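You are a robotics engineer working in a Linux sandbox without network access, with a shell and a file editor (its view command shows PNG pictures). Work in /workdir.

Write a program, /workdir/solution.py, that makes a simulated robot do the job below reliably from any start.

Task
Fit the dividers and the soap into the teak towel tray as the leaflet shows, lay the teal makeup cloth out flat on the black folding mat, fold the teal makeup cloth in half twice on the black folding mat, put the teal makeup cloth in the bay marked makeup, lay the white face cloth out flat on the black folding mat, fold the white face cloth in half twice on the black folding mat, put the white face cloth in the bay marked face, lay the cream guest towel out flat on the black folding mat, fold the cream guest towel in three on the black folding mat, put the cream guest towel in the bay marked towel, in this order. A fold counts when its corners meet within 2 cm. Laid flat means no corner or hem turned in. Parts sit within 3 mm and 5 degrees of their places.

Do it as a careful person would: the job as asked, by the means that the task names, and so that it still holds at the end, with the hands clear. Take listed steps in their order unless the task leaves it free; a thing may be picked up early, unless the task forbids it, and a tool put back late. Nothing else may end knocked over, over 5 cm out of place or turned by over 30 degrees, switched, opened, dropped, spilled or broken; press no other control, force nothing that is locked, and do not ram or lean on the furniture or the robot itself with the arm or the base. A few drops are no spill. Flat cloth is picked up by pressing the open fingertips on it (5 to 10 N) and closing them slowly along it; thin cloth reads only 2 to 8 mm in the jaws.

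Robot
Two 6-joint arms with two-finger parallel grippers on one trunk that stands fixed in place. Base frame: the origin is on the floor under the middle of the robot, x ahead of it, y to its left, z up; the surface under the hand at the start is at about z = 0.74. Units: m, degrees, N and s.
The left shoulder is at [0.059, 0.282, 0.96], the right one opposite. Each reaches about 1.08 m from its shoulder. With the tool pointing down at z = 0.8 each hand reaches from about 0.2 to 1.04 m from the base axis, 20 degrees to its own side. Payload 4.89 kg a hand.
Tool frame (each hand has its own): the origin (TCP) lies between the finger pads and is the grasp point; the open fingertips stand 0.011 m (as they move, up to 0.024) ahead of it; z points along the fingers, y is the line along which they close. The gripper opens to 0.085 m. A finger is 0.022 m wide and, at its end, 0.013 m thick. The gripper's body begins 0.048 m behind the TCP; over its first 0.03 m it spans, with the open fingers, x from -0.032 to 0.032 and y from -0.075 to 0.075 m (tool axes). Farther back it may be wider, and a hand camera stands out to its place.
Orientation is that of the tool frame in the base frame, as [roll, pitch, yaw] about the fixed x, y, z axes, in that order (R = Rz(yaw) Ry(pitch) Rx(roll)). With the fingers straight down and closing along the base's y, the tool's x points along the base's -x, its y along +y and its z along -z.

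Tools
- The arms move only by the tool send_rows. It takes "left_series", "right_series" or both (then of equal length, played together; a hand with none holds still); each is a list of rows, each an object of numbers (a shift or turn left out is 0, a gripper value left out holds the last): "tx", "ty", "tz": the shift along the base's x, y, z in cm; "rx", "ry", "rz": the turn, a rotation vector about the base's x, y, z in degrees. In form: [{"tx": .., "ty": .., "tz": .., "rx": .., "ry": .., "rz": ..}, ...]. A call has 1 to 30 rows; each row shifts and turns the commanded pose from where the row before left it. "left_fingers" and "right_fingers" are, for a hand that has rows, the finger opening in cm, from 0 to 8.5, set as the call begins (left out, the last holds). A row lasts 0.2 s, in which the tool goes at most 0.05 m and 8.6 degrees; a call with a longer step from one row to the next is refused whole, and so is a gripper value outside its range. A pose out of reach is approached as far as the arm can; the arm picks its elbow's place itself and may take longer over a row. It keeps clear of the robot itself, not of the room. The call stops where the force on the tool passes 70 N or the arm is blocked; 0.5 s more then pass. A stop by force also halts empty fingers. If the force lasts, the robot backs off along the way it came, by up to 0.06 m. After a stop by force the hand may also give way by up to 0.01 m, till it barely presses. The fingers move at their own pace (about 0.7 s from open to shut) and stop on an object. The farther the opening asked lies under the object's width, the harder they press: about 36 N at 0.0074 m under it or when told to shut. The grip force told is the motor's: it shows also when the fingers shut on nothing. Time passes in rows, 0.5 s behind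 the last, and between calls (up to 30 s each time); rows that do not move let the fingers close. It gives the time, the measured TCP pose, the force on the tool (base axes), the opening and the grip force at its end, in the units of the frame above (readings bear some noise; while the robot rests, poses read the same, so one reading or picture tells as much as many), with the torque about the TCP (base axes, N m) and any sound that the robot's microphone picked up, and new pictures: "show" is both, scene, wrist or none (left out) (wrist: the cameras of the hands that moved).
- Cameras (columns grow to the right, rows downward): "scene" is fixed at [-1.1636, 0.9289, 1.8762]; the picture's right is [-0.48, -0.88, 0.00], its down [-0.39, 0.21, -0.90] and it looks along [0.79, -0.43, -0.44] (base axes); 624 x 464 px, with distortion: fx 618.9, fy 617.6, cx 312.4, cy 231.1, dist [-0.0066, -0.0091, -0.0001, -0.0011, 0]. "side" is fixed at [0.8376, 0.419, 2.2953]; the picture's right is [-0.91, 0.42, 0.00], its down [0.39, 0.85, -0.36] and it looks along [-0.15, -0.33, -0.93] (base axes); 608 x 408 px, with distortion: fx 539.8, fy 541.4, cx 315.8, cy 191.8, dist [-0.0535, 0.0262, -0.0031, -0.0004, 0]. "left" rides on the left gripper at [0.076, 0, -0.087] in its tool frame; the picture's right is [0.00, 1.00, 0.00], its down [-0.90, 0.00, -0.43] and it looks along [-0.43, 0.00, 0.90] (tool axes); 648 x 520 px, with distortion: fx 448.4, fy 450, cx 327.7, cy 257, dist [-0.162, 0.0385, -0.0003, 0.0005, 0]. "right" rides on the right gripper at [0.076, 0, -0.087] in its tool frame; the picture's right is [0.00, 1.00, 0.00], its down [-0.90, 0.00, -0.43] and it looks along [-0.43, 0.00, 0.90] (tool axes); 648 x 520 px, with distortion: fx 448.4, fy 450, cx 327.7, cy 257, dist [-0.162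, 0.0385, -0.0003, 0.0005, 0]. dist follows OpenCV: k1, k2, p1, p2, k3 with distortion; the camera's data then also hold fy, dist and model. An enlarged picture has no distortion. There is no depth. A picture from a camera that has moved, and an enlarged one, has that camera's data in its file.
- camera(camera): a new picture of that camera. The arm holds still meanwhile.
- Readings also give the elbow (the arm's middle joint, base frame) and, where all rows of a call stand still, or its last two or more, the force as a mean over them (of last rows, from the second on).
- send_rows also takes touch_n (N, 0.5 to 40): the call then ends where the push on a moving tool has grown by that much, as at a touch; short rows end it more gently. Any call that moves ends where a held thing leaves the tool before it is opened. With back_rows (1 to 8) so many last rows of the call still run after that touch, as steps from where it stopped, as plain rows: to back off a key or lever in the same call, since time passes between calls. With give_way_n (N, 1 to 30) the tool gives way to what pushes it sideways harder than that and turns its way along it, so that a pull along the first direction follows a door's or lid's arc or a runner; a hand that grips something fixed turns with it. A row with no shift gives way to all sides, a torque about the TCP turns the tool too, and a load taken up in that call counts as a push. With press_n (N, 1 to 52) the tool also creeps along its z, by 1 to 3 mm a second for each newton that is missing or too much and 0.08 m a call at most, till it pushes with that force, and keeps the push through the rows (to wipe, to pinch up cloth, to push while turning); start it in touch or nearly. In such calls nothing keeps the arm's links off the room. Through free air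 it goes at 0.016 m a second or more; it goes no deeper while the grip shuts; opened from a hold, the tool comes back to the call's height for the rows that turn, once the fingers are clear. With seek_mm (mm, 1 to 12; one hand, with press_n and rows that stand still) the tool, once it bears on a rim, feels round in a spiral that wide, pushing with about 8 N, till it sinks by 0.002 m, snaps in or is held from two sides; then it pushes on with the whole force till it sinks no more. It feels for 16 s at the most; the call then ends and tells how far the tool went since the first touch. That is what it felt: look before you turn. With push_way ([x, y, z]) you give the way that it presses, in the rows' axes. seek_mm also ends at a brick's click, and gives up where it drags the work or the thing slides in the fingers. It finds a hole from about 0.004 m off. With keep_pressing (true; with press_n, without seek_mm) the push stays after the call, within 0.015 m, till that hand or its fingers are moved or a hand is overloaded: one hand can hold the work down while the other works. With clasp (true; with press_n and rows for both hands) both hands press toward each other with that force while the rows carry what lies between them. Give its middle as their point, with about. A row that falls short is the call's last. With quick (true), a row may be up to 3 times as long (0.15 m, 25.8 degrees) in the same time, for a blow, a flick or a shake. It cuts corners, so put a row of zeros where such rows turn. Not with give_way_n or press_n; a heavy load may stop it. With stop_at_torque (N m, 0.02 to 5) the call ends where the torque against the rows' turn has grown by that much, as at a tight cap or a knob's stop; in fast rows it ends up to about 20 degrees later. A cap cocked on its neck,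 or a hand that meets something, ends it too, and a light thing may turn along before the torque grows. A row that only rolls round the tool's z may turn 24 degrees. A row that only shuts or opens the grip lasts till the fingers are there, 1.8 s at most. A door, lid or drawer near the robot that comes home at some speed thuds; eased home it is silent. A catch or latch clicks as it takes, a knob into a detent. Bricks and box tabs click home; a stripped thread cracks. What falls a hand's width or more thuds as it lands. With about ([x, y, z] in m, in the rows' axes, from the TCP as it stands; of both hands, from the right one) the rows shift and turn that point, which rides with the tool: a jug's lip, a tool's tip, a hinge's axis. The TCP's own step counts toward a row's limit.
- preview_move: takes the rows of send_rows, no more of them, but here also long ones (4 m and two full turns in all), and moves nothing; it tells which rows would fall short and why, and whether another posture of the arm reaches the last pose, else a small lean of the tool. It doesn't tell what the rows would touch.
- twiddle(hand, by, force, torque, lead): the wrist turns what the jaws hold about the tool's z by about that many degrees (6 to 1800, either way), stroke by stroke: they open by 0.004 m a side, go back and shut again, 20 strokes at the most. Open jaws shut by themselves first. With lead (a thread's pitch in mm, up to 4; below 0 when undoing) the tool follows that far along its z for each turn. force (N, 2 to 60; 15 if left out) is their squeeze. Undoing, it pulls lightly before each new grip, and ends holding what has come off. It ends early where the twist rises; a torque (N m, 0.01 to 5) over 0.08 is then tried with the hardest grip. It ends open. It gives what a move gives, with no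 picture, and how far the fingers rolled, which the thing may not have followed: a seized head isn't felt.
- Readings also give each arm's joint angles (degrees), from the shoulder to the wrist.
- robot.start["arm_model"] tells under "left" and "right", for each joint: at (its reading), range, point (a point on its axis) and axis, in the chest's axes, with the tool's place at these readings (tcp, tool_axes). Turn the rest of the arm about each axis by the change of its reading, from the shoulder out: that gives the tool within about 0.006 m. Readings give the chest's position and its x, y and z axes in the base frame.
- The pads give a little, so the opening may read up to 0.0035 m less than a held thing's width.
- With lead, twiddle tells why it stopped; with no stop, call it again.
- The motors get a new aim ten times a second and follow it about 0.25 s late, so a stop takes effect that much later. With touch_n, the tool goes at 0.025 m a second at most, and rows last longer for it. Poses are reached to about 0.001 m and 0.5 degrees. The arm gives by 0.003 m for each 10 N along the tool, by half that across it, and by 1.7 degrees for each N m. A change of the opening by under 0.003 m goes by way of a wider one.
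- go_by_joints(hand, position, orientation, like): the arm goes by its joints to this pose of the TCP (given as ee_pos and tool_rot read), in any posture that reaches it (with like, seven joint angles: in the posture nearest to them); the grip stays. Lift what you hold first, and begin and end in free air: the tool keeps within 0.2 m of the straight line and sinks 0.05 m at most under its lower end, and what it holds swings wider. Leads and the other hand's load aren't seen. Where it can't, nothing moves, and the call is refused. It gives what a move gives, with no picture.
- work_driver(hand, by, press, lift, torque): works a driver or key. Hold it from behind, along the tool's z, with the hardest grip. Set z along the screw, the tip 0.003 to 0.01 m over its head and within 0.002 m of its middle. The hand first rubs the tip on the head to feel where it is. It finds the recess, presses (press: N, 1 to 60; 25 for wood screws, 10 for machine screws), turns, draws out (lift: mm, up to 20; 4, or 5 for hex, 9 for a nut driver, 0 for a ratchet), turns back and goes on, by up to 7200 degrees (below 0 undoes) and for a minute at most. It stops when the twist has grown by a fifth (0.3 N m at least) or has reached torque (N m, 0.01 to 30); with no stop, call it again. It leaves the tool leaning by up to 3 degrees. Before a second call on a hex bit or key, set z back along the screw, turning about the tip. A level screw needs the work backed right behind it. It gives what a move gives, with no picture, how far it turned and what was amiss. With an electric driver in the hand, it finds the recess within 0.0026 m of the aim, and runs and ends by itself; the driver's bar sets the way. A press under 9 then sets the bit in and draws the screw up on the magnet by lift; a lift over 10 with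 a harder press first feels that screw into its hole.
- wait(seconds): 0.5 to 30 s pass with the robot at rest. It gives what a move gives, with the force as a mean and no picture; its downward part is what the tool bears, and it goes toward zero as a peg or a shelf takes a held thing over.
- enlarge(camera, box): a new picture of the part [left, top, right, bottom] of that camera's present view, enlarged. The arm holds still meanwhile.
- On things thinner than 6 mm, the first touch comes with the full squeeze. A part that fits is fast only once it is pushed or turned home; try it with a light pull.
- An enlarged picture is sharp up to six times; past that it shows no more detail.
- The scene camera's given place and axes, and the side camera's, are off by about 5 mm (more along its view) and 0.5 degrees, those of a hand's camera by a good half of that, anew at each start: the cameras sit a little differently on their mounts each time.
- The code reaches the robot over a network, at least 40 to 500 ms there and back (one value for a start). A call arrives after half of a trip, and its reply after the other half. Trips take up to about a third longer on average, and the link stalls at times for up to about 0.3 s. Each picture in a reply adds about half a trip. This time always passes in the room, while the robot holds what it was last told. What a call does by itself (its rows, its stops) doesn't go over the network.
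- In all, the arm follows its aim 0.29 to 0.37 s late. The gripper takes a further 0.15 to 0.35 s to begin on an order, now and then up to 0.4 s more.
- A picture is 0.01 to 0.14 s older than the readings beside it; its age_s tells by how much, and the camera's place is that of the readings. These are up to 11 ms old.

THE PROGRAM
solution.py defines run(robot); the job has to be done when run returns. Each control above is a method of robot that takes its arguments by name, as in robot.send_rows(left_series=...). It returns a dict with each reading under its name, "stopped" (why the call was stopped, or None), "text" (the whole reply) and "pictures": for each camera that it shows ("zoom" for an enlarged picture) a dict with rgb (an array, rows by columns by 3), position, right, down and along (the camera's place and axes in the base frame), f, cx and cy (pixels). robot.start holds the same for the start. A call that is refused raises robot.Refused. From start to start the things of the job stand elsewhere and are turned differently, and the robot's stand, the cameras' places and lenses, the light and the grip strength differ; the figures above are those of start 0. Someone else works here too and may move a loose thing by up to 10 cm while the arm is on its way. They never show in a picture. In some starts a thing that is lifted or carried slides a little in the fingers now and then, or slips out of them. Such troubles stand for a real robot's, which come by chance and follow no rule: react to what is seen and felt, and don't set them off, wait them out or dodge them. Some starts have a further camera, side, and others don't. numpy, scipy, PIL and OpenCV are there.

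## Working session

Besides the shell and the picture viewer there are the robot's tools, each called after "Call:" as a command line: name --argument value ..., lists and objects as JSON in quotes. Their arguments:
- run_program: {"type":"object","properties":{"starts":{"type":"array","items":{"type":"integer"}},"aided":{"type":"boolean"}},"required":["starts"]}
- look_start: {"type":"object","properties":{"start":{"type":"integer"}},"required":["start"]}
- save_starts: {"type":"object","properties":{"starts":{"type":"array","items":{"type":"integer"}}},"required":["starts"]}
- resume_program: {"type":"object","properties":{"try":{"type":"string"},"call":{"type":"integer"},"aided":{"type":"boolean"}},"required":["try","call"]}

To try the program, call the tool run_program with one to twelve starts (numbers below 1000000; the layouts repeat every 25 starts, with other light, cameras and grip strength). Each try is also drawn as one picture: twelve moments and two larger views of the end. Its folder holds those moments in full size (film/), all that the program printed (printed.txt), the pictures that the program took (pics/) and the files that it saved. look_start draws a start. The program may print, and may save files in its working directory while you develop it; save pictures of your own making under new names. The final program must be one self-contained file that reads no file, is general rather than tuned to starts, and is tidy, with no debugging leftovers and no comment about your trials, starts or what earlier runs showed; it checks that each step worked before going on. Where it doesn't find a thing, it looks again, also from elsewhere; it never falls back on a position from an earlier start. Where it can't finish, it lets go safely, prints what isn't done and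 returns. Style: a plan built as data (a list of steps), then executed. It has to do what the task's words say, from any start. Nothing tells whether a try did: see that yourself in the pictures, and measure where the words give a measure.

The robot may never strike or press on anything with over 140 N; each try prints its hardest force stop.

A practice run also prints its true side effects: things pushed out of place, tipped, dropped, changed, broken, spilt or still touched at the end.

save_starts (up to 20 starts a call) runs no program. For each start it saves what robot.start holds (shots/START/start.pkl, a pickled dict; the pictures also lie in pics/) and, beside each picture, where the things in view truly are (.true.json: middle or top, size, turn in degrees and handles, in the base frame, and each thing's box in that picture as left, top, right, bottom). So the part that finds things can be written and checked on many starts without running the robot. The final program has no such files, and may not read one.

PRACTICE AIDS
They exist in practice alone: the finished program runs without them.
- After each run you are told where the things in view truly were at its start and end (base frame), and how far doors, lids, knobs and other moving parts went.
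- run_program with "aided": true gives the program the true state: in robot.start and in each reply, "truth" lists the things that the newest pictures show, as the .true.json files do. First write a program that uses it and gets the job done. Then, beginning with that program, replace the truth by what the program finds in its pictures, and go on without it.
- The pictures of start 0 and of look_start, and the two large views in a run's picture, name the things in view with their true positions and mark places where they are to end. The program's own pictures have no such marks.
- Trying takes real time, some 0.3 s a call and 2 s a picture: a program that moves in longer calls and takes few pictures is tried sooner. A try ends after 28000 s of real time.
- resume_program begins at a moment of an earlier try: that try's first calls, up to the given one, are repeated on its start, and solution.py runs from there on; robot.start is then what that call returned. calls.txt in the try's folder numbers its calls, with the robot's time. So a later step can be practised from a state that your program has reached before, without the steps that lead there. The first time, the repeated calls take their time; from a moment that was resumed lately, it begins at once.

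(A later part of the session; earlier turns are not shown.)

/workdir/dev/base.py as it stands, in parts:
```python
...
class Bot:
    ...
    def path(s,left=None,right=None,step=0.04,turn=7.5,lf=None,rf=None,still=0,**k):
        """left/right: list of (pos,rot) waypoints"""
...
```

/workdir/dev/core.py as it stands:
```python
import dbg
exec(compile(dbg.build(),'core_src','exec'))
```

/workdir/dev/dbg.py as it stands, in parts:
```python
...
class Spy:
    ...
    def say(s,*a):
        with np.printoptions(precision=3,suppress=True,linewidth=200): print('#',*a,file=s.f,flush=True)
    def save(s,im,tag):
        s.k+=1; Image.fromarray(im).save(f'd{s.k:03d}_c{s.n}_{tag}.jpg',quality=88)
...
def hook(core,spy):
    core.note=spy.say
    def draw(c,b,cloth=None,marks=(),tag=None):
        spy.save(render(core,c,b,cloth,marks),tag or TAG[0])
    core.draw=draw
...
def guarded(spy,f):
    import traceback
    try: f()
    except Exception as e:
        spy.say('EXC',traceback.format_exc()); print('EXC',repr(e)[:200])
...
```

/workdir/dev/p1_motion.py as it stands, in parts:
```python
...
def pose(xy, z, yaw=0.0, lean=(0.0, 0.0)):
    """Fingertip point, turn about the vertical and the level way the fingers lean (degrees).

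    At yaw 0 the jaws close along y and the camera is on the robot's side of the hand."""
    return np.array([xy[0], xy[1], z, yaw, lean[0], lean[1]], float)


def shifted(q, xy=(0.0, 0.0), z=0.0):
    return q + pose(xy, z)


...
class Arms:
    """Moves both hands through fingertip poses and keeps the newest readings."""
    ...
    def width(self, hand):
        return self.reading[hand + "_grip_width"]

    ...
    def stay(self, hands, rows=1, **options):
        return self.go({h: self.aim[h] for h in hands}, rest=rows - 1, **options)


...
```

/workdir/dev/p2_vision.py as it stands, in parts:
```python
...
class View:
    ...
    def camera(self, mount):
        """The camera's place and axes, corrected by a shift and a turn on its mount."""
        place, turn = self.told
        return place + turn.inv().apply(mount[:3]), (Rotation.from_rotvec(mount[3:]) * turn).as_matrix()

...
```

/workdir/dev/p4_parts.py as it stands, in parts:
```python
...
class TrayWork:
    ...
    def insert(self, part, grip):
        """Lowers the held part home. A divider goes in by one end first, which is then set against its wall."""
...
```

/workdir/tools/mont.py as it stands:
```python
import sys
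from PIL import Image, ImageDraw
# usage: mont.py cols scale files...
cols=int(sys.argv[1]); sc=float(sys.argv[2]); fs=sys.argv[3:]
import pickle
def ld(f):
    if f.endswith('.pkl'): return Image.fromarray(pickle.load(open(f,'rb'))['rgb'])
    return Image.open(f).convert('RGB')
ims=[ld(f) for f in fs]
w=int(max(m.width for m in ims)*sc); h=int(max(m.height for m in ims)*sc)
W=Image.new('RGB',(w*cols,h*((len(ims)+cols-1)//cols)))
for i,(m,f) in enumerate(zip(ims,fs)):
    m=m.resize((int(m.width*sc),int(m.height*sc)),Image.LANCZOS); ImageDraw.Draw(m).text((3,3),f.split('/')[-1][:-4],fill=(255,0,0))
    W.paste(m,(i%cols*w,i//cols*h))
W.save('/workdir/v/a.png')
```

View /workdir/v/a.png

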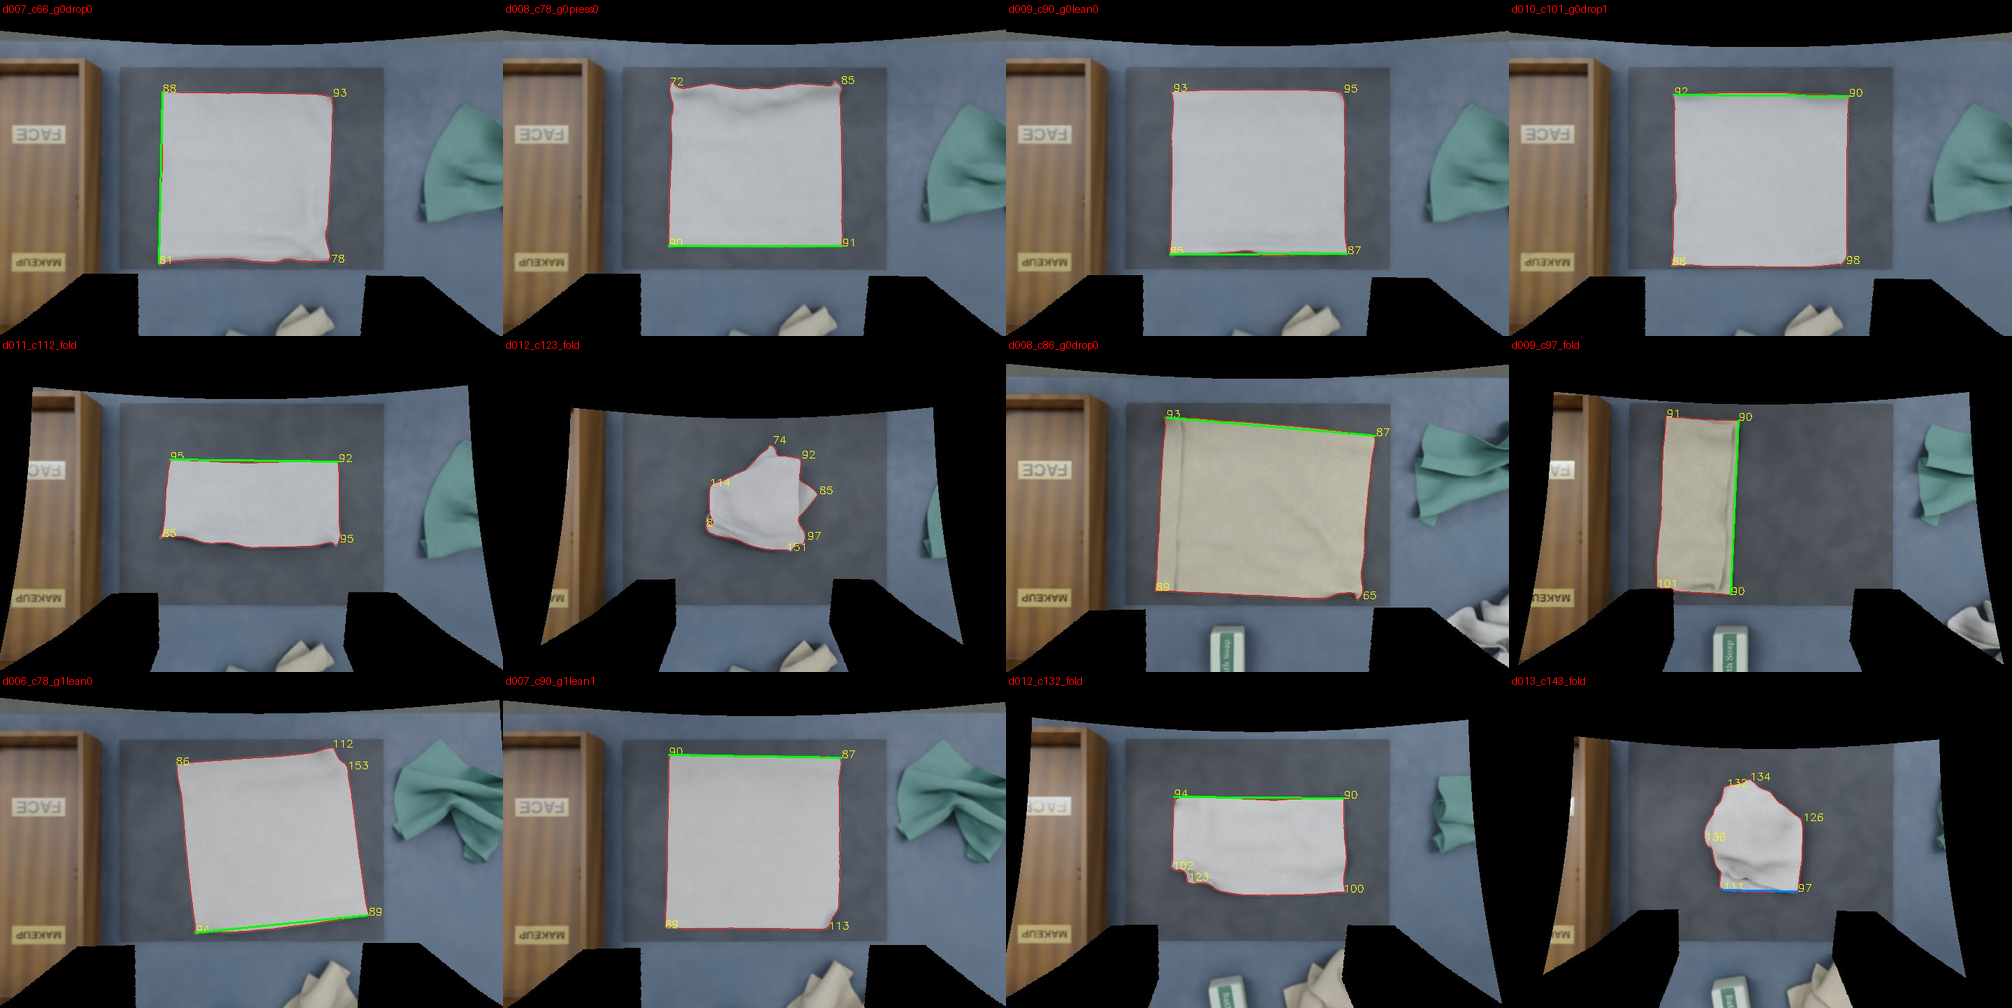

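```bash
cd /workdir; tail -32 runs/012_start4/log.txt | cut -c1-260; tail -18 runs/012_start19/log.txt | cut -c1-260; python tools/mont.py 4 0.6 runs/012_start4/pics/135_*.png runs/012_start4/pics/148_*.png runs/012_start4/pics/153_*.png runs/012_start19/pics/118_*.png runs/012_start19/pics/124_*.png runs/012_start4/pics/141*.png
```

```text
# pinched [(0.003, 7.1), (0.0026, 5.3)] [(0.003, 7.0), (0.0026, 5.4)]
96 t=252.3 (11) 12  L [0.4781,0.038,1.0236] [-179,0,90] F[0.6,-1.1,0.2] w0.003 g6.6 R [0.4794,-0.1781,1.0228] [179,0,-90] F[-0.3,-0.5,0.2] w0.0026 g4.6 
97 t=256.6 (14) 12  L [0.7493,0.0356,0.7964] [-180,0,90] F[-0.8,-0.4,-0.1] w0.003 g7.3 R [0.7486,-0.1762,0.7956] [180,0,-90] F[0.3,-0.4,0.3] w0.0026 g4.6 
# laid [0.003, 0.0026] [array([-0.8, -0.4, -0.1]), array([ 0.3, -0.4,  0.3])]
98 t=258.8 (5) 1 {'left_fingers': 5.0, 'right_fingers': 5.0} L [0.7493,0.0356,0.7965] [-180,0,90] F[0.1,-0.6,-0.5] w0.05 g0.1 R [0.7486,-0.1762,0.7956] [180,0,-90] F[-1.0,-1.0,0.7] w0.0497 g0.1 
99 t=260.2 (1) 2  L [0.7503,0.0367,0.8662] [180,0,90] F[0.2,-0.1,-0.3] w0.05 g0.0 R [0.7498,-0.1765,0.8675] [-180,0,-90] F[-1.1,-0.7,0.9] w0.0497 g0.1 
100 t=264.5 (4) 12 {'right_fingers': 8.5} L [0.4467,0.3493,1.0447] [180,0,120] F[-0.6,-0.1,0.4] w0.05 g0.0 R [0.687,-0.0762,1.1388] [179,-13,-180] F[-0.3,-0.6,1.3] w0.0852 g0.1 
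101 camera {'camera': 'right'}
102 t=270.2 (5) 12 {'left_fingers': 3.2, 'right_fingers': 3.2} L [0.6624,0.0329,0.8281] [-180,0,90] F[-0.9,-0.1,0.1] w0.0321 g0.1 R [0.6604,-0.1749,0.8255] [180,0,-91] F[0.1,0.2,-0.2] w0.0314 g0.0 
103 t=271.8 (3) 3  L [0.6626,0.0346,0.7727] [-180,0,90] F[0.9,0.3,-0.4] w0.0321 g0.0 R [0.6615,-0.1759,0.7745] [180,0,-90] F[-0.1,0.4,0.8] w0.0314 g0.0 
104 t=273.6 (4) 4 {'press_n': 7} L [0.6622,0.0346,0.7679] [180,0,90] F[-1.2,0.4,10.2] w0.0323 g0.9 R [0.6616,-0.1758,0.7678] [-180,0,-90] F[-1.9,-1.3,9.1] w0.0314 g0.3 
105 t=276.7 (13) 4 {'left_fingers': 0, 'right_fingers': 0, 'press_n': 7} L [0.6627,0.0341,0.7688] [-180,0,90] F[1.6,-2.7,6.0] w0.0022 g38.7 R [0.662,-0.1757,0.7687] [-180,0,-90] F[-0.4,0.9,6.0] w0.0026 g39.0 
106 t=277.9 (5) 1 {'left_fingers': 0, 'right_fingers': 0} L [0.6627,0.0341,0.7688] [-180,0,90] F[0.5,-1.8,5.9] w0.0022 g38.4 R [0.662,-0.1756,0.7687] [-180,0,-90] F[0.9,2.5,5.9] w0.0026 g38.7 
# pinched [(0.0022, 38.7), (0.0026, 39.0)] [(0.0022, 38.4), (0.0026, 38.7)]
107 t=281.3 (16) 12 {'show': 'wrist'} L [0.7325,0.0333,0.9042] [180,0,90] F[-0.1,-0.1,0.2] w0.0022 g38.9 R [0.7326,-0.1734,0.9035] [180,0,-90] F[-0.5,0.6,0.1] w0.0026 g39.0 
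108 t=284.8 (18) 10  L [0.5845,0.0332,0.7767] [145,0,90] F[0.8,0.1,-0.1] w0.0022 g39.1 R [0.5841,-0.1711,0.7777] [-145,0,-90] F[-0.3,-0.5,0.1] w0.0026 g38.2 
109 t=286.6 (7) 1 {'left_fingers': 2.0, 'right_fingers': 2.0} L [0.5846,0.0333,0.7775] [145,0,90] F[0.6,-0.6,0.4] w0.0204 g0.0 R [0.5843,-0.1712,0.7775] [-145,0,-90] F[0.2,0.0,0.2] w0.0203 g0.0 
110 t=288.6 (6) 5  L [0.544,0.0329,0.8452] [145,0,90] F[-0.8,0.2,0.0] w0.0204 g0.1 R [0.5444,-0.1741,0.8462] [-145,0,-90] F[-0.2,0.3,0.2] w0.0203 g0.0 
111 t=293.3 (4) 13 {'right_fingers': 8.5} L [0.4453,0.3503,1.0442] [180,0,120] F[0.8,0.4,-0.4] w0.0204 g0.1 R [0.695,-0.0687,1.0574] [180,-14,-180] F[0.1,-0.2,0.9] w0.085 g0.0 
112 camera {'camera': 'right'}
113 t=296.4 (2) 5 {'right_fingers': 4.5} L [0.4452,0.3503,1.0442] [180,0,120] F[-0.8,0.6,0.4] w0.0204 g0.0 R [0.6466,-0.0721,0.8272] [-180,0,179] F[0.3,0.0,-0.5] w0.0452 g0.0 
114 t=297.9 (3) 3  R [0.6447,-0.0724,0.7714] [-180,0,179] F[-0.2,0.4,0.9] w0.0452 g0.1 
115 t=299.7 (4) 4 {'press_n': 7} R [0.6451,-0.0725,0.7666] [-180,0,179] F[-2.8,-0.2,9.8] w0.0456 g1.4 
116 t=303.5 (14) 4 {'right_fingers': 0, 'press_n': 7} R [0.6455,-0.0719,0.7688] [180,0,179] F[-2.1,1.3,9.1] w0.002 g30.5 
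117 t=304.7 (5) 1 {'right_fingers': 0} R [0.6455,-0.0719,0.7688] [180,0,179] F[-1.1,1.7,8.3] w0.002 g30.7 
# pinched [(0.002, 30.5)] [(0.002, 30.7)]
118 t=308.1 (12) 12 {'show': 'wrist'} R [0.6437,0.0175,0.9043] [-180,0,180] F[0.7,0.1,-0.2] w0.002 g30.8 
119 t=311.3 (12) 10  R [0.6458,-0.1327,0.7774] [145,0,180] F[0.0,0.8,0.8] w0.002 g30.8 
120 t=313.1 (4) 1 {'right_fingers': 2.5} R [0.646,-0.1325,0.7775] [145,0,180] F[0.1,0.2,0.3] w0.0251 g0.0 
121 t=315.1 (4) 5  R [0.6444,-0.1691,0.849] [145,0,-180] F[0.2,-0.3,-0.8] w0.0251 g0.1 
122 t=317.1 (2) 5 {'right_fingers': 8.5} L [0.4449,0.3503,1.0441] [180,0,120] F[-0.4,1.0,-0.5] w0.0204 g0.0 R [0.6988,-0.071,0.9868] [180,-15,-180] F[0.2,-0.3,-0.4] w0.085 g0.1 
123 camera {'camera': 'right'}
84 t=171.3 (2) 2  L [0.7523,0.2162,0.8668] [180,0,90] F[-0.5,-0.8,0.7] w0.0497 g0.1 R [0.7519,-0.0535,0.8663] [180,0,-90] F[0.0,0.0,-0.6] w0.0499 g0.0 
85 t=175.4 (3) 12 {'left_fingers': 8.5} L [0.6834,0.0874,1.1367] [-179,-12,-180] F[-0.6,0.0,-0.1] w0.0855 g0.1 R [0.444,-0.341,1.0446] [180,0,-120] F[-0.5,0.0,-0.4] w0.0499 g0.1 
86 camera {'camera': 'left'}
# three 176.4166328492811 {'right': 0, 'left': -180} [array([0., 0.]), array([0., 0.])]
87 t=182.0 (6) 15 {'left_fingers': 3.2, 'right_fingers': 3.2} L [0.5555,0.1449,0.8282] [-180,0,176] F[0.2,0.8,-1.0] w0.0325 g0.1 R [0.759,0.1351,0.8319] [180,0,-4] F[-0.4,-0.6,0.3] w0.0319 g0.0 
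88 t=184.3 (3) 3  L [0.5541,0.1464,0.7722] [-180,0,176] F[-0.5,-0.5,-0.4] w0.0325 g0.0 R [0.7618,0.1351,0.7688] [180,0,-4] F[0.4,0.0,1.0] w0.0319 g0.0 
89 t=185.9 (4) 4 {'press_n': 7} L [0.5542,0.1463,0.7678] [-180,0,176] F[-2.4,0.7,10.0] w0.0325 g0.4 R [0.7619,0.1358,0.7679] [180,0,-4] F[-1.4,-1.8,5.9] w0.0319 g0.1 
90 t=189.3 (11) 4 {'left_fingers': 0, 'right_fingers': 0, 'press_n': 7} L [0.5542,0.1461,0.7691] [180,0,176] F[-1.0,0.5,8.0] w0.0019 g43.6 R [0.7615,0.1359,0.7687] [-180,0,-4] F[-0.4,1.1,6.8] w0.0024 g43.4 
91 t=190.2 (2) 1 {'left_fingers': 0, 'right_fingers': 0} L [0.5542,0.1461,0.7691] [180,0,176] F[-1.5,0.2,8.0] w0.0019 g44.0 R [0.7615,0.1359,0.7687] [-180,0,-4] F[-1.6,1.3,6.0] w0.0024 g43.7 
# pinched [(0.0019, 43.6), (0.0024, 43.4)] [(0.0019, 44.0), (0.0024, 43.7)]
92 t=193.2 (12) 10 {'show': 'wrist'} L [0.5463,0.0505,0.8569] [-180,4,176] F[-0.2,0.3,0.8] w0.0019 g44.0 R [0.7535,0.0379,0.8558] [180,0,-4] F[0.6,0.1,-0.7] w0.0024 g43.7 
93 t=196.6 (13) 8  L [0.5447,-0.0424,0.7838] [155,4,175] F[0.3,-0.6,0.2] w0.0019 g44.2 R [0.7474,-0.0568,0.7828] [-155,4,-2] F[-0.1,0.1,0.0] w0.0024 g43.8 
94 t=198.9 (7) 1 {'left_fingers': 2.0, 'right_fingers': 2.0} L [0.5447,-0.0424,0.7838] [155,4,175] F[0.8,-0.5,0.4] w0.02 g0.0 R [0.7474,-0.0568,0.7829] [-155,4,-2] F[-0.1,-0.2,0.6] w0.0206 g0.1 
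95 t=200.7 (4) 5  L [0.5405,-0.0848,0.8518] [155,4,176] F[0.3,0.5,0.0] w0.02 g0.0 R [0.7478,-0.0965,0.8534] [-155,4,-3] F[-0.2,-0.3,-0.3] w0.0206 g0.0 
96 t=205.9 (5) 22 {'left_fingers': 8.5} L [0.6995,0.0824,1.0374] [-180,-14,-180] F[0.1,-0.6,-0.2] w0.0848 g0.2 R [0.4457,-0.3407,1.0428] [-180,0,-120] F[1.0,0.7,-1.1] w0.0206 g0.0 
97 camera {'camera': 'left'}
98 t=208.3 (2) 5 {'left_fingers': 8.5} L [0.6269,0.0392,1.2363] [-174,-6,180] F[1.2,0.3,-0.5] w0.0848 g0.0 R [0.4469,-0.4293,1.0434] [180,0,-120] F[0.9,0.0,-0.9] w0.0206 g0.1 
99 camera {'camera': 'left'}
```

View /workdir/v/a.png

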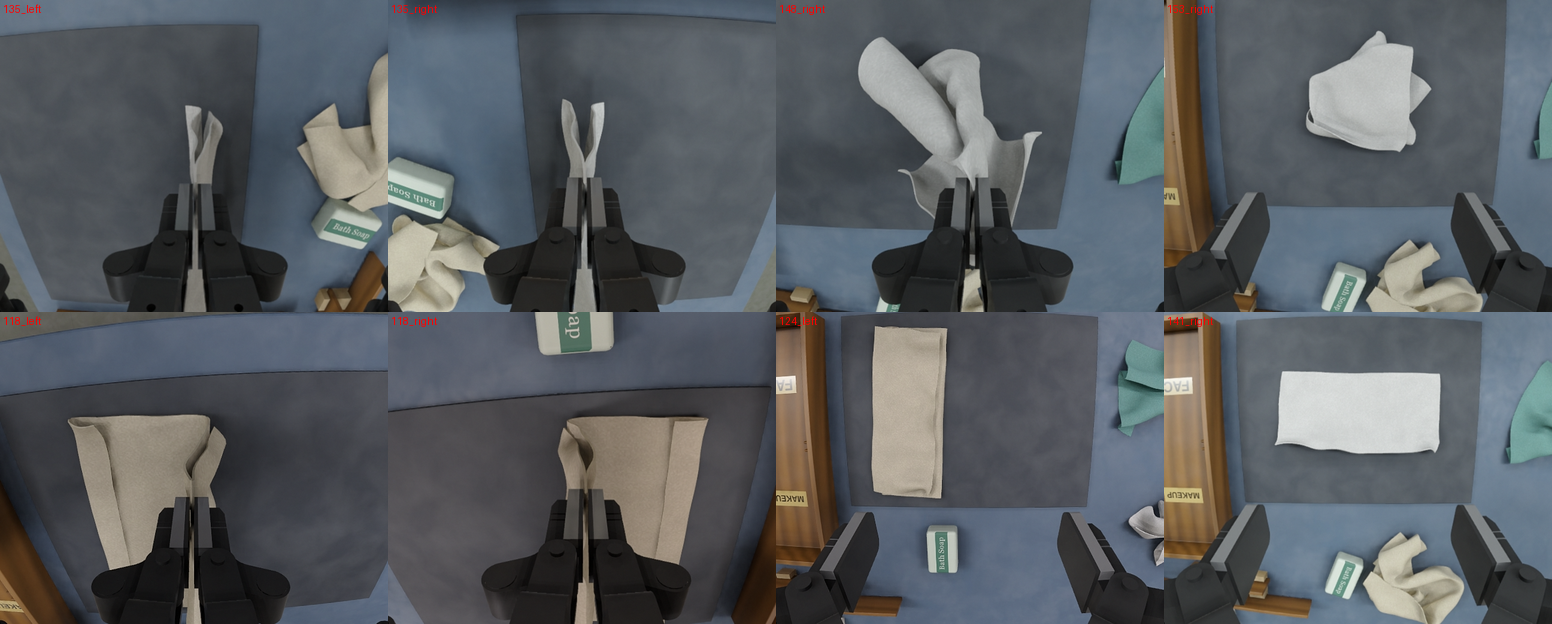

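```bash
cd /workdir; cat dev/p3_eyes.py; grep -h '^# pinched' runs/012*/log.txt | sed 's/.*\] \[//' | tr -d '()],' | awk '{for(i=1;i<=NF;i+=2) print $i}' | sort | uniq -c | tr '\n' ';'; grep -n "^112\|^111" runs/012_start4/calls.txt | cut -c1-200; wc -l runs/012_start4/calls.txt; tail -14 runs/012_start4/calls.txt | cut -c1-120
```

```text
MAT = 0.743
MAT_HALF = np.array([0.145, 0.19])
DARK_ON_BLUE = (0, -0.4, -0.6)
WOOD_ON_BLUE = (0.6, 0, -0.6)


def lookout(hand, target, distance, yaw=0.0, z=TABLE):
    """The pose in reach from which the clear part of the hand's picture shows the target most steeply."""
    sight = np.array([-0.25, 0, 0.968])
    out = unit(np.asarray(target) - shoulder(hand)[:2])
    for tilt in range(0, 60, 2):
        q = pose((0, 0), 0, yaw, tilt * out - 14.5 * way(yaw))
        turn = rotation_of(q)
        q[:3] = np.append(target, z) - turn.apply(distance * sight + LENS - (0, 0, TIP))
        if arm_stretch(hand, q) < ARM_LENGTH - 0.01:
            break
    return q


class Eyes:
    """The two hand cameras, and the mat by which they are calibrated."""

    def __init__(self, arms):
        self.arms = arms
        self.mounts = {h: np.zeros(6) for h in HANDS}
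        self.mat = np.array([0.6, 0.0])

    def parked(self, hand, *busy):
        """A pose beside the mat and beside the places where the other hand will be busy."""
        aside = max(SIDE[hand] * xy[1] for xy in (self.mat, *busy)) + 0.42
        return pose((max(self.mat[0] - 0.2, 0.4), SIDE[hand] * min(aside, 0.75)), 1.02, -60 * SIDE[hand])

    def take(self, hand):
        return View(self.arms.call("camera", camera=hand)["pictures"][hand], self.mounts[hand])

    def view(self, hand, target, distance, yaw=0.0, z=TABLE):
        self.arms.travel({hand: lookout(hand, target, distance, yaw, z), OTHER[hand]: self.parked(OTHER[hand], target)},
                         fingers={hand: WIDE})
        return self.take(hand)

    def find_mat(self):
        targets = [(0.55, 0.0), (0.6, -0.25), (0.6, 0.3)]
        for _ in range(7):
            target = targets.pop(0)
            targets.append(target)
            chart = Chart(self.view("left" if target[1] > -0.02 else "right", target, 0.62), target, (0.36, 0.52), MAT, 0.003)
            score, middle, yaw = best_place(chart, ringed(is_mat(chart), MAT_HALF), range(-12, 13, 3))
            note("mat", score, middle, yaw)
            if score > 0.7 and chart.seen[chart.box(middle, MAT_HALF + 0.02, yaw)].all():
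                return Box(middle, yaw, MAT_HALF, TABLE, MAT)
            if score > 0.55 and np.linalg.norm(middle - target) > 0.02:
                targets.insert(0, middle - (0.02, 0))
        raise Trouble("the mat is not in sight")

    def calibrate(self):
        """Finds the mat, and from several views of its edges how each camera sits on its hand."""
        mat = self.find_mat()
        self.mat = mat.middle
        shots = [(h, self.mat + (-0.03, aside * SIDE[h]), distance, yaw * SIDE[h]) for h in HANDS
                 for aside, distance, yaw in ((-0.09, 0.48, 35), (0.13, 0.40, -15), (0.14, 0.46, -100))]
        views = [self.view(*shot) for shot in shots]
        mat.fit(views, DARK_ON_BLUE, (0.016, 0.006, 0.003, 0.002), [self.mounts[shot[0]] for shot in shots])
        note("calibrated", mat.middle, mat.yaw, mat.support, np.median(np.abs(mat.gaps)), [1000 * m for m in self.mounts.values()])
        if mat.support < 0.5:
            raise Trouble("the mat's edges don't agree between the views")
        self.mat = mat.middle
     12 0.0;      1 0.0001;      1 0.0002;      1 0.0005;      1 0.0009;      1 0.001;      1 0.0012;      1 0.0013;      2 0.0014;      2 0.0015;      4 0.0016;      2 0.0017;      3 0.0018;      4 0.0019;      3 0.002;      5 0.0021;      8 0.0022;     12 0.0023;     12 0.0024;      8 0.0025;      7 0.0026;      2 0.0027;      3 0.0028;      4 0.0029;      3 0.003;      4 0.0031;      2 0.0032;      2 0.0033;      2 0.0035;      1 0.0036;      2 0.0038;      1 0.0041;      1 0.0042;      1 0.0046;      1 0.0048;      1 0.0049;      2 0.005;      4 0.0052;      1 0.0057;      1 0.0066;      1 0.008;      1 0.0099;111:111 293.3 s send_rows
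112:112 293.6 s camera
123 runs/012_start4/calls.txt
110 288.6 s send_rows
111 293.3 s send_rows
112 293.6 s camera
113 296.4 s send_rows
114 297.9 s send_rows
115 299.7 s send_rows
116 303.5 s send_rows
117 304.7 s send_rows
118 308.1 s send_rows
119 311.3 s send_rows
120 313.1 s send_rows
121 315.1 s send_rows
122 317.1 s send_rows
123 317.4 s camera
```

```bash
cd /workdir; cat dev/p2_vision.py; cat dev/fake.py | head -80; cat /tmp/fk2.py
```

```text
# ---------------------------------------------------------------- seeing

TABLE = 0.74

# Hand-camera pixels that the open fingers and the gripper cover, as parts of the picture's size.
GRIPPER_SHADOW = [[(0, 0.76), (0.10, 0.68), (0.19, 0.58), (0.29, 0.58), (0.30, 0.72), (0.24, 0.96), (0, 1)],
                  [(1, 0.76), (0.91, 0.68), (0.82, 0.58), (0.72, 0.58), (0.70, 0.72), (0.77, 0.96), (1, 1)],
                  [(0, 0.95), (1, 0.95), (1, 1), (0, 1)]]


class View:
    """One picture with its camera. Colours are (brightness, red, blue) logs against the table's."""

    def __init__(self, picture, mount=np.zeros(6)):
        self.rgb = picture["rgb"]
        self.told = (np.array(picture["position"], float),
                     Rotation.from_matrix([picture["right"], picture["down"], picture["along"]]))
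        self.place, self.axes = self.camera(mount)
        self.focal = np.array([picture["f"], picture.get("fy", picture["f"])], float)
        self.centre = np.array([picture["cx"], picture["cy"]], float)
        self.dist = np.array(picture.get("dist", np.zeros(5)), float)
        self.size = np.array(self.rgb.shape[1::-1])
        hidden = np.zeros(self.rgb.shape[:2], np.uint8)
        for outline in GRIPPER_SHADOW:
            cv2.fillPoly(hidden, [(np.array(outline) * self.size).astype(np.int32)], 1)
        self.clear = hidden == 0
        smooth = log_colours(cv2.GaussianBlur(self.rgb.astype(np.float32), (0, 0), 3))[self.clear]
        smooth = smooth[smooth[:, 0] > np.log(35)]
        table = np.median(smooth[smooth[:, 2] >= np.quantile(smooth[:, 2], 0.85)], axis=0)
        table = np.median(smooth[np.abs(smooth - table)[:, 1:].max(1) < 0.045], axis=0)
        self.colour = log_colours(cv2.GaussianBlur(self.rgb.astype(np.float32), (0, 0), 0.7)) - table

    def camera(self, mount):
        """The camera's place and axes, corrected by a shift and a turn on its mount."""
        place, turn = self.told
        return place + turn.inv().apply(mount[:3]), (Rotation.from_rotvec(mount[3:]) * turn).as_matrix()

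    def pixels(self, points):
        local = (np.asarray(points, float) - self.place) @ self.axes.T
        x, y = np.moveaxis(local[..., :2] / np.maximum(local[..., 2:], 1e-3), -1, 0)
        k1, k2, p1, p2, k3 = self.dist
        r = np.minimum(x * x + y * y, 2.0)
        gain = 1 + r * (k1 + r * (k2 + r * k3))
        bent = np.stack([x * gain + 2 * p1 * x * y + p2 * (r + 2 * x * x),
                         y * gain + p1 * (r + 2 * y * y) + 2 * p2 * x * y], -1)
        return bent * self.focal + self.centre

    def sample(self, points):
        """Colours at a grid of points in space, and whether each is in clear view."""
        uv = self.pixels(points).astype(np.float32)
        colour = cv2.remap(self.colour, uv, None, cv2.INTER_LINEAR)
        return colour, cv2.remap(self.clear.astype(np.uint8), uv, None, cv2.INTER_NEAREST) > 0

    def edges(self, points, outward, contrast, reach):
        """Where the contrast falls most steeply near each point: which points have such an edge, and its rays."""
        steps = np.linspace(-reach - 0.002, reach + 0.002, 2 * int((reach + 0.002) / 0.00025) + 1)
        lines = points[:, None] + steps[:, None] * outward[:, None]
        shade = cv2.remap(self.rgb.astype(np.float32) @ np.float32(contrast), self.pixels(lines).astype(np.float32),
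                          None, cv2.INTER_CUBIC)
        pixel = np.linalg.norm(points.mean(0) - self.place) / self.focal[0]
        fall = -ndimage.gaussian_filter1d(shade, max(2, 0.9 * pixel / 0.00025), axis=1, order=1)
        best = 6 + fall[:, 6:-6].argmax(1)
        before, peak, after = (fall[np.arange(len(points)), best + k] for k in (-1, 0, 1))
        offset = steps[best] + 0.00025 * np.clip((after - before) / (4 * peak - 2 * before - 2 * after + 1e-9), -1, 1)
        good = self.sample(lines)[1].all(1) & (peak * pixel / 0.00025 > 3.5) & (peak >= np.maximum(before, after))
        return good, ((points + offset[:, None] * outward - self.place) @ self.axes.T)[good]


def log_colours(rgb):
    r, g, b = np.moveaxis(np.log(rgb + 2), -1, 0)
    return np.stack([g, r - g, b - g], -1)


class Chart:
    """A view redrawn from straight above on a level plane: rows run along x, columns along y."""

    def __init__(self, view, middle, half, z, cell=0.001):
        self.cell = cell
        self.origin = np.asarray(middle, float) - half
        rows, columns = (2 * np.asarray(half) / cell).astype(int)
        self.xy = self.origin + cell * np.moveaxis(np.mgrid[:rows, :columns], 0, -1)
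        colour, self.seen = view.sample(np.dstack([self.xy, np.full((rows, columns), z)]))
        self.light, self.red, self.blue = np.moveaxis(colour, -1, 0)

    def box(self, middle, half, yaw=0.0):
        d = self.xy - middle
        return (np.abs(d @ way(yaw)) < half[0]) & (np.abs(d @ way(yaw + 90)) < half[1])

    def blobs(self, mask, least, trim=0.003, bridge=0.003):
        """The mask's filled patches of at least that area, the largest first."""
        mask = (mask & self.seen).astype(np.uint8)
        for operation, size in ((cv2.MORPH_OPEN, trim), (cv2.MORPH_CLOSE, bridge)):
            n = int(size / self.cell) | 1
            mask = cv2.morphologyEx(mask, operation, cv2.getStructuringElement(cv2.MORPH_ELLIPSE, (n, n)))
        contours = cv2.findContours(mask, cv2.RETR_EXTERNAL, cv2.CHAIN_APPROX_NONE)[0]
        found = [Blob(self, c) for c in contours if cv2.contourArea(c) * self.cell ** 2 > least]
        return sorted(found, key=lambda blob: -blob.area)


class Blob:
    """A patch on a chart; its outline runs anticlockwise as seen from above."""

    def __init__(self, chart, contour):
        self.chart = chart
        self.mask = cv2.drawContours(np.zeros(chart.seen.shape, np.uint8), [contour], -1, 1, -1) > 0
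        self.area = self.mask.sum() * chart.cell ** 2
        self.middle = chart.xy[self.mask].mean(0)
        points = chart.origin + chart.cell * contour[:, 0, ::-1]
        if cv2.contourArea(points.astype(np.float32), True) < 0:
            points = points[::-1]
        points = ndimage.gaussian_filter1d(points, 1.0, axis=0, mode="wrap")
        ring = np.vstack([points, points[:1]])
        walked = np.append(0, np.cumsum(np.linalg.norm(np.diff(ring, axis=0), axis=1)))
        marks = np.arange(0, walked[-1], 0.001)
        self.outline = np.stack([np.interp(marks, walked, ring[:, k]) for k in (0, 1)], -1)
        self.whole = not (self.mask & ~ndimage.binary_erosion(chart.seen, iterations=3)).any()

    def covers(self, xy):
        i, j = np.round((xy - self.chart.origin) / self.chart.cell).astype(int)
        return 0 <= i < self.mask.shape[0] and 0 <= j < self.mask.shape[1] and self.mask[i, j]

    def rectangle(self):
        """Corners of the tightest rectangle round the patch, anticlockwise."""
        corners = cv2.boxPoints(cv2.minAreaRect((1000 * self.outline).astype(np.float32))) / 1000
        return corners.astype(float)[np.argsort([heading(c - corners.mean(0)) for c in corners])]


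def is_wood(c):
    return (c.red > 0.17) & (c.red - c.blue > 0.47)


def is_teal(c):
    return (c.red < -0.06) & (c.red + c.blue < -0.2)


def is_pale(c):
    return (c.red > 0.07) & (c.red < 0.36) & (c.blue < -0.08) & (c.light - 1.5 * c.blue > 0.25)


def is_white(c):
    cream = is_pale(c) & (cv2.GaussianBlur(c.blue, (0, 0), 2) < -0.25)
    cream = ndimage.binary_opening(cream, iterations=4)
    return is_pale(c) & ~ndimage.binary_dilation(cream, iterations=4)


def is_cream(c):
    return is_pale(c) & (c.blue > -0.6)


class Corner:
    """A bend in an outline: its point and angle, and how far the outline runs straight from it."""

    def __init__(self, outline, index):
        self.index = index
        self.point = outline[index]
        self.reach = [straight_run(outline, index, s) for s in (1, -1)]
        lines = []
        for s, run in zip((1, -1), self.reach):
            points = outline[(index + s * np.arange(5, np.clip(run - 8, 16, 45))) % len(outline)]
            along = np.linalg.svd(points - points.mean(0))[2][0]
            lines.append((points.mean(0), along * np.sign(along @ (points[-1] - points[0]))))
        (a, u), (b, v) = lines
        self.angle = np.degrees(np.arccos(np.clip(u @ v, -1, 1)))
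        self.inward = unit(u + v)
        meet = a + u * ((b - a) @ across(v)) / (u @ across(v) or 1e-9)
        self.blunt = np.linalg.norm(meet - self.point)
        if self.blunt < 0.008:
            self.point = meet


def straight_run(outline, index, step, slack=0.005):
    """How many millimetres the outline keeps straight from one of its points."""
    points = outline[(index + step * np.arange(min(450, len(outline) // 2))) % len(outline)] - outline[index]
    for run in range(12, len(points), 2):
        if np.abs(points[:run] @ across(unit(points[run]))).max() > slack + 0.012 * 0.001 * run:
            return run
    return len(points)


def corners_of(blob, span=16):
    """The outward bends of a patch's outline, in order."""
    p = blob.outline
    ahead, behind = np.roll(p, -span, 0) - p, np.roll(p, span, 0) - p
    angle = np.degrees(np.arctan2(ahead[:, 0] * behind[:, 1] - ahead[:, 1] * behind[:, 0],
                                  (ahead * behind).sum(1))) % 360
    sharpest = ndimage.minimum_filter1d(angle, 2 * span - 5, mode="wrap")
    return [Corner(p, i) for i in np.flatnonzero((angle == sharpest) & (angle < 150))]



class Box:
    """An upright box: its middle and turn on the table, its half sizes and the heights of its foot and top."""

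    def __init__(self, middle, yaw, half, foot, top):
        self.middle, self.yaw, self.half, self.foot, self.top = np.array(middle, float), yaw, np.array(half), foot, top
        self.support = 0.0

    def at(self, along, aside=0.0):
        return self.middle + along * way(self.yaw) + aside * way(self.yaw + 90)

    def silhouette(self, eye):
        """Points on the outline that the box shows to a camera, and the side that each belongs to."""
        points, sides = [], []
        for side in range(4):
            out, reach, span = way(self.yaw + 90 * side), self.half[side % 2], self.half[1 - side % 2]
            z = self.foot if (eye[:2] - self.middle) @ out > reach else self.top
            for t in np.linspace(-1, 1, max(8, int(span / 0.003))) * (0.95 * span - 0.0015):
                points.append([*(self.middle + reach * out + t * across(out)), z])
                sides.append(side)
        return np.array(points), np.array(sides)

    def fit(self, views, contrast, reaches=(0.01, 0.004, 0.002), mounts=None):
        """Moves the box onto the edges that the views show.

        With mounts, one for each view, these are corrected too. Sets support: the part of the outline found."""
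        free = [] if mounts is None else list({id(m): m for m in mounts}.values())
        for reach in reaches:
            found, total = [], 0
            for view in views:
                points, sides = self.silhouette(view.place)
                outward = np.c_[way(self.yaw + 90 * sides).T, np.zeros(len(sides))]
                good, rays = view.edges(points, outward, contrast, reach)
                found.append((rays, points[good, 2], sides[good]))
                total += view.sample(points[None])[1].sum()

            def misses(values):
                for k, mount in enumerate(free):
                    mount[:] = values[3 + 6 * k:9 + 6 * k] / 1000
                gaps = [(values[:3] - guess[:3]) / 100, values[3:] / 10]
                for k, (view, (rays, z, sides)) in enumerate(zip(views, found)):
                    if free:
                        view.place, view.axes = view.camera(mounts[k])
                    sight = rays @ view.axes
                    xy = view.place[:2] + sight[:, :2] * ((z - view.place[2]) / sight[:, 2])[:, None]
                    out = way(values[2] + 90 * sides).T
                    gaps.append(((1000 * xy - values[:2]) * out).sum(1) - 1000 * self.half[sides % 2])
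                return np.concatenate(gaps)

            guess = np.concatenate([1000 * self.middle, [self.yaw], *(1000 * m for m in free)])
            values = optimize.least_squares(misses, guess, loss="cauchy", f_scale=200 * reach, max_nfev=40).x
            self.gaps = misses(values)[len(values):]
            self.middle, self.yaw = values[:2] / 1000, values[2]
        self.support = (np.abs(self.gaps) < 1.2).sum() / max(total, 1)
        sides = np.concatenate([sides for _, _, sides in found])
        for side in (0, 1):
            ahead, behind = (self.gaps[sides == side + k] for k in (0, 2))
            if min(len(ahead), len(behind)) > 2:
                self.middle += way(self.yaw + 90 * side) * (np.median(ahead) - np.median(behind)) / 2000
        return self


def best_place(chart, pattern, yaws, allowed=True):
    """Where a pattern suits the chart best: its score, middle and turn.

    The pattern lists masks, each with the half sizes of the rectangle it should fill and of a hole in that."""
    size = int(max(np.linalg.norm(outer) for _, outer, _ in pattern) / chart.cell) + 1
    xy = chart.cell * np.moveaxis(np.mgrid[-size:size + 1, -size:size + 1], 0, -1)
    best = (-1.0, None, None)
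    for yaw in yaws:
        local = np.abs(xy @ np.array([way(yaw), way(yaw + 90)]).T)
        score = 0
        for mask, outer, hole in pattern:
            part = np.float32((local < outer).all(-1) & ~(local < hole).all(-1))
            score += cv2.filter2D(np.float32(mask & chart.seen), -1, part / part.sum(), borderType=cv2.BORDER_CONSTANT)
        score = ndimage.uniform_filter(score, 3) * allowed / len(pattern)
        index = np.unravel_index(score.argmax(), score.shape)
        if score[index] > best[0]:
            best = (float(score[index]), chart.xy[index], float(yaw))
    return best


def ringed(mask, half, gap=0.0):
    """The pattern of a rectangle of that mask with none of it round about."""
    return [(mask, half, 0), (~mask, np.add(half, gap + 0.01), np.add(half, gap))]


def is_mat(c):
    return (c.light < 0.05) & (np.abs(c.red - 0.12) < 0.07) & (np.abs(c.blue + 0.1) < 0.07)
"""kinematic stand-in to catch Python errors before a real try"""
import pickle,numpy as np,glob,dbg,json
from scipy.spatial.transform import Rotation as R
class Fake:
    class Refused(Exception): pass
    def __init__(s,st,pics=()):
        s.start=pickle.load(open(f'/workdir/shots/{st}/start.pkl','rb')); s.s={k:v for k,v in s.start.items() if k!='pictures'}
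        s.start['truth']=[t for f in glob.glob(f'/workdir/shots/{st}/pics/*.true.json') for t in json.load(open(f))['things']]
        s.pics=list(pics); s.i=0; s.s['text']=''
    def send_rows(s,**k):
        for h in('left','right'):
            rows=k.get(h+'_series',[]); assert len(rows)<=30
            p=np.array(s.s[h+'_ee_pos']); Q=R.from_euler('xyz',s.s[h+'_tool_rot'],degrees=True)
            for r in rows:
                t=np.array([r['tx'],r['ty'],r['tz']])/100; w=np.array([r['rx'],r['ry'],r['rz']])
                assert np.linalg.norm(t)<=0.05*(3 if k.get('quick') else 1) and np.linalg.norm(w)<=8.6*(3 if k.get('quick') else 1),(t,w)
                p=p+t; Q=R.from_rotvec(w,degrees=True)*Q
            if h+'_fingers' in k: assert rows; s.s[h+'_grip_width']=max(k[h+'_fingers']/100,0.002)
            s.s[h+'_ee_pos']=p.round(4).tolist(); s.s[h+'_tool_rot']=Q.as_euler('xyz',degrees=True).tolist()
        s.s['time_s']=round(s.s['time_s']+0.8+0.2*len(k.get('left_series',k.get('right_series'))),1)
        return dict(s.s,stopped='as much as was asked' if 'touch_n' in k else None)
    def camera(s,camera):
        p=dbg.load(s.pics[s.i%len(s.pics)]); s.i+=1
        return dict(pictures={camera:p},stopped=None,text='')
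import sys,os; sys.path[:0]=['/workdir/dev','/workdir']
import fake,solution,core,dbg,glob,numpy as np,truth
s=dbg.layout(); m=np.array(truth.things(s).get('black folding mat',{'top':[.545,.03]})['top'][:2])
def cal(e): e.mat=m
core.Eyes.calibrate=cal
import cv2
rng=np.random.default_rng(s)
def look(w,cloth,target=None,distance=0.5):
    t=w.mat if target is None else target
    w.arms.travel({'left':core.lookout('left',t,distance),'right':w.eyes.parked('right')})
    c=core.Chart.__new__(core.Chart); c.cell=0.001; c.origin=t-(0.24,0.36); c.xy=c.origin+0.001*np.moveaxis(np.mgrid[:480,:720],0,-1); c.seen=np.ones((480,720),bool)
    return c.blobs(c.box(t+rng.normal(0,0.01,2),cloth.size/2,rng.choice([0,0,2,-3,20,45])),0.004)[0]
core.ClothWork.look=look
r=fake.Fake(s); o=r.send_rows; r.send_rows=lambda **k: dict(o(**k),stopped=None)
solution.run(r)
```

```bash
cd /workdir; echo 0 > /tmp/counter; cat >> dev/dbg.py <<'E'
def count():
    n=int(open('/tmp/counter').read()); open('/tmp/counter','w').write(str(n+1)); return n
E
cat > solution.py <<'E'
import sys,os; sys.path.insert(0,'/workdir/dev')
import core,dbg,truth,numpy as np,itertools
from core import *
X0,X1,Y0,Y1=0.583,0.703,-0.19,0.054; XM=0.643
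SETS=[[((XM,-0.135),0,0.07,7,(0,0)),((XM,0.01),0,0.045,25,(0,0))],
      [((XM,Y0+0.018),0,0.045,7,(0,0)),((XM,Y1-0.011),0,0.03,12,(0,0)),((X1-0.018,-0.07),-90,0.045,7,(0,0))],
      [((XM,Y0+0.018),0,0.045,7,(0,4)),((XM,Y1-0.004),-90,0.04,7,(0,0)),((X0+0.018,-0.07),-90,0.045,7,(0,0))]]
def run(robot):
    spy=dbg.Spy(robot); dbg.hook(core,spy); n=dbg.count()
    def main():
        spy.start=spy.wait(seconds=0.5)
        a=Arms(spy); M=np.array([0.645,-0.07]); h='right'
        a.go({'left':pose(M+(-0.02,0.3),0.84,-90,(0,-35))},fingers={'left':0.085})
        for xy,yaw,w,press,lean in SETS[n]:
            spy.say('PROBE',xy,yaw,w,press,lean)
            q=pose(xy,MAT,yaw,lean)
            a.go({h:shifted(q,z=0.06)},fingers={h:w}); a.go({h:shifted(q,z=0.007)},speed=0.1)
            a.stay([h],4,press_n=press); a.stay([h],4,press_n=press,fingers={h:0}); a.stay([h],fingers={h:0})
            print(xy,w,press,'width',a.width(h),a.reading[h+'_grasp_force'])
            q=a.aim[h]
            a.go({h:shifted(q,z=0.04)},speed=0.08)
            spy.save(spy.camera(camera='left')['pictures']['left']['rgb'],'L'); spy.save(spy.camera(camera='right')['pictures']['right']['rgb'],'R')
            a.go({h:shifted(q,z=0.004)},speed=0.08); a.stay([h],fingers={h:w}); a.go({h:shifted(q,z=0.06)})
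    dbg.guarded(spy,main)
E
```

```text
(no output)
```

Call:
resume_program --try "012_start4" --call 112 --aided true

```text
start 4: the program ran to its end; ended at 281 s after 17 calls; force stops 5, the hardest at 120 N; side effects: none; picture: runs/013_start4/film.png
truly, at the start (base frame, m): long divider middle [0.959, -0.332, 0.767], turned -95.0 degrees; short divider middle [0.928, -0.307, 0.767], turned -95.0 degrees; green bath soap middle [0.916, -0.094, 0.755], turned -21.0 degrees; teal makeup cloth middle [0.65, 0.279, 0.76]; black folding mat top [0.645, -0.07, 0.743], turned -90.0 degrees; bay marked makeup top [0.779, -0.374, 0.746], turned -90.0 degrees; white face cloth middle [0.827, 0.335, 0.757]; bay marked face top [0.597, -0.374, 0.746], turned -90.0 degrees; cream guest towel middle [0.924, 0.012, 0.763]; bay marked towel top [0.719, -0.532, 0.746], turned -90.0 degrees
truly, at the end (base frame, m): long divider middle [0.959, -0.332, 0.767], turned -95.0 degrees; short divider middle [0.928, -0.307, 0.767], turned -95.0 degrees; green bath soap middle [0.916, -0.094, 0.755], turned -21.0 degrees; teal makeup cloth middle [0.65, 0.279, 0.76]; black folding mat top [0.645, -0.07, 0.743], turned -90.0 degrees; white face cloth middle [0.834, 0.346, 0.756]; bay marked face top [0.6, -0.397, 0.746], turned -89.0 degrees; cream guest towel middle [0.924, 0.012, 0.763]; bay marked towel top [0.725, -0.553, 0.746], turned -89.0 degrees; slotted beech block middle [0.951, -0.251, 0.75], turned -95.0 degrees
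(0.643, -0.135) 0.07 7 width 0.0 31.3
EXC Trouble('stopped in row 1 (right hand): the force on the tool passed its limit at 70 N (the readings are from after the stop); the commanded pose is now the measured one')
```

Call:
resume_program --try "012_start4" --call 112 --aided true

```text
start 4: the program ran to its end; ended at 310 s after 35 calls; force stops 0; side effects: none; picture: runs/014_start4/film.png
truly, at the start (base frame, m): long divider middle [0.959, -0.332, 0.767], turned -95.0 degrees; short divider middle [0.928, -0.307, 0.767], turned -95.0 degrees; green bath soap middle [0.916, -0.094, 0.755], turned -21.0 degrees; teal makeup cloth middle [0.65, 0.279, 0.76]; black folding mat top [0.645, -0.07, 0.743], turned -90.0 degrees; bay marked makeup top [0.779, -0.374, 0.746], turned -90.0 degrees; white face cloth middle [0.827, 0.335, 0.757]; bay marked face top [0.597, -0.374, 0.746], turned -90.0 degrees; cream guest towel middle [0.924, 0.012, 0.763]; bay marked towel top [0.719, -0.532, 0.746], turned -90.0 degrees
truly, at the end (base frame, m): long divider middle [0.959, -0.332, 0.767], turned -95.0 degrees; short divider middle [0.928, -0.307, 0.767], turned -95.0 degrees; green bath soap middle [0.916, -0.094, 0.755], turned -21.0 degrees; teal makeup cloth middle [0.65, 0.279, 0.76]; black folding mat top [0.645, -0.07, 0.743], turned -90.0 degrees; bay marked makeup top [0.782, -0.394, 0.746], turned -89.0 degrees; white face cloth middle [0.834, 0.346, 0.756]; bay marked face top [0.6, -0.397, 0.746], turned -89.0 degrees; cream guest towel middle [0.924, 0.012, 0.763]; bay marked towel top [0.725, -0.553, 0.746], turned -89.0 degrees; slotted beech block middle [0.951, -0.251, 0.75], turned -95.0 degrees; slotted beech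 block middle [0.941, -0.366, 0.75], turned -95.0 degrees; teak towel tray middle [0.692, -0.471, 0.766], turned -89.0 degrees
(0.643, -0.17200000000000001) 0.045 7 width 0.0 27.6
(0.643, 0.043) 0.03 12 width 0.0 31.4
(0.6849999999999999, -0.07) 0.045 7 width 0.0 29.3
```

Call:
resume_program --try "012_start4" --call 112 --aided true

```text
start 4: the program ran to its end; ended at 307 s after 35 calls; force stops 0; side effects: none; picture: runs/015_start4/film.png
truly, at the start (base frame, m): long divider middle [0.959, -0.332, 0.767], turned -95.0 degrees; short divider middle [0.928, -0.307, 0.767], turned -95.0 degrees; green bath soap middle [0.916, -0.094, 0.755], turned -21.0 degrees; teal makeup cloth middle [0.65, 0.279, 0.76]; black folding mat top [0.645, -0.07, 0.743], turned -90.0 degrees; bay marked makeup top [0.779, -0.374, 0.746], turned -90.0 degrees; white face cloth middle [0.827, 0.335, 0.757]; bay marked face top [0.597, -0.374, 0.746], turned -90.0 degrees; cream guest towel middle [0.924, 0.012, 0.763]; bay marked towel top [0.719, -0.532, 0.746], turned -90.0 degrees
truly, at the end (base frame, m): long divider middle [0.959, -0.332, 0.767], turned -95.0 degrees; short divider middle [0.928, -0.307, 0.767], turned -95.0 degrees; green bath soap middle [0.916, -0.094, 0.755], turned -21.0 degrees; teal makeup cloth middle [0.65, 0.279, 0.76]; black folding mat top [0.645, -0.07, 0.743], turned -90.0 degrees; bay marked makeup top [0.782, -0.394, 0.746], turned -89.0 degrees; white face cloth middle [0.834, 0.346, 0.756]; bay marked face top [0.6, -0.397, 0.746], turned -89.0 degrees; cream guest towel middle [0.924, 0.012, 0.763]; bay marked towel top [0.725, -0.553, 0.746], turned -89.0 degrees; slotted beech block middle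 [0.951, -0.251, 0.75], turned -95.0 degrees; teak towel tray middle [0.692, -0.471, 0.766], turned -89.0 degrees
(0.643, -0.17200000000000001) 0.045 7 width 0.0001 27.9
(0.643, 0.05) 0.04 7 width 0.0 25.4
(0.601, -0.07) 0.045 7 width 0.0 31.2
```

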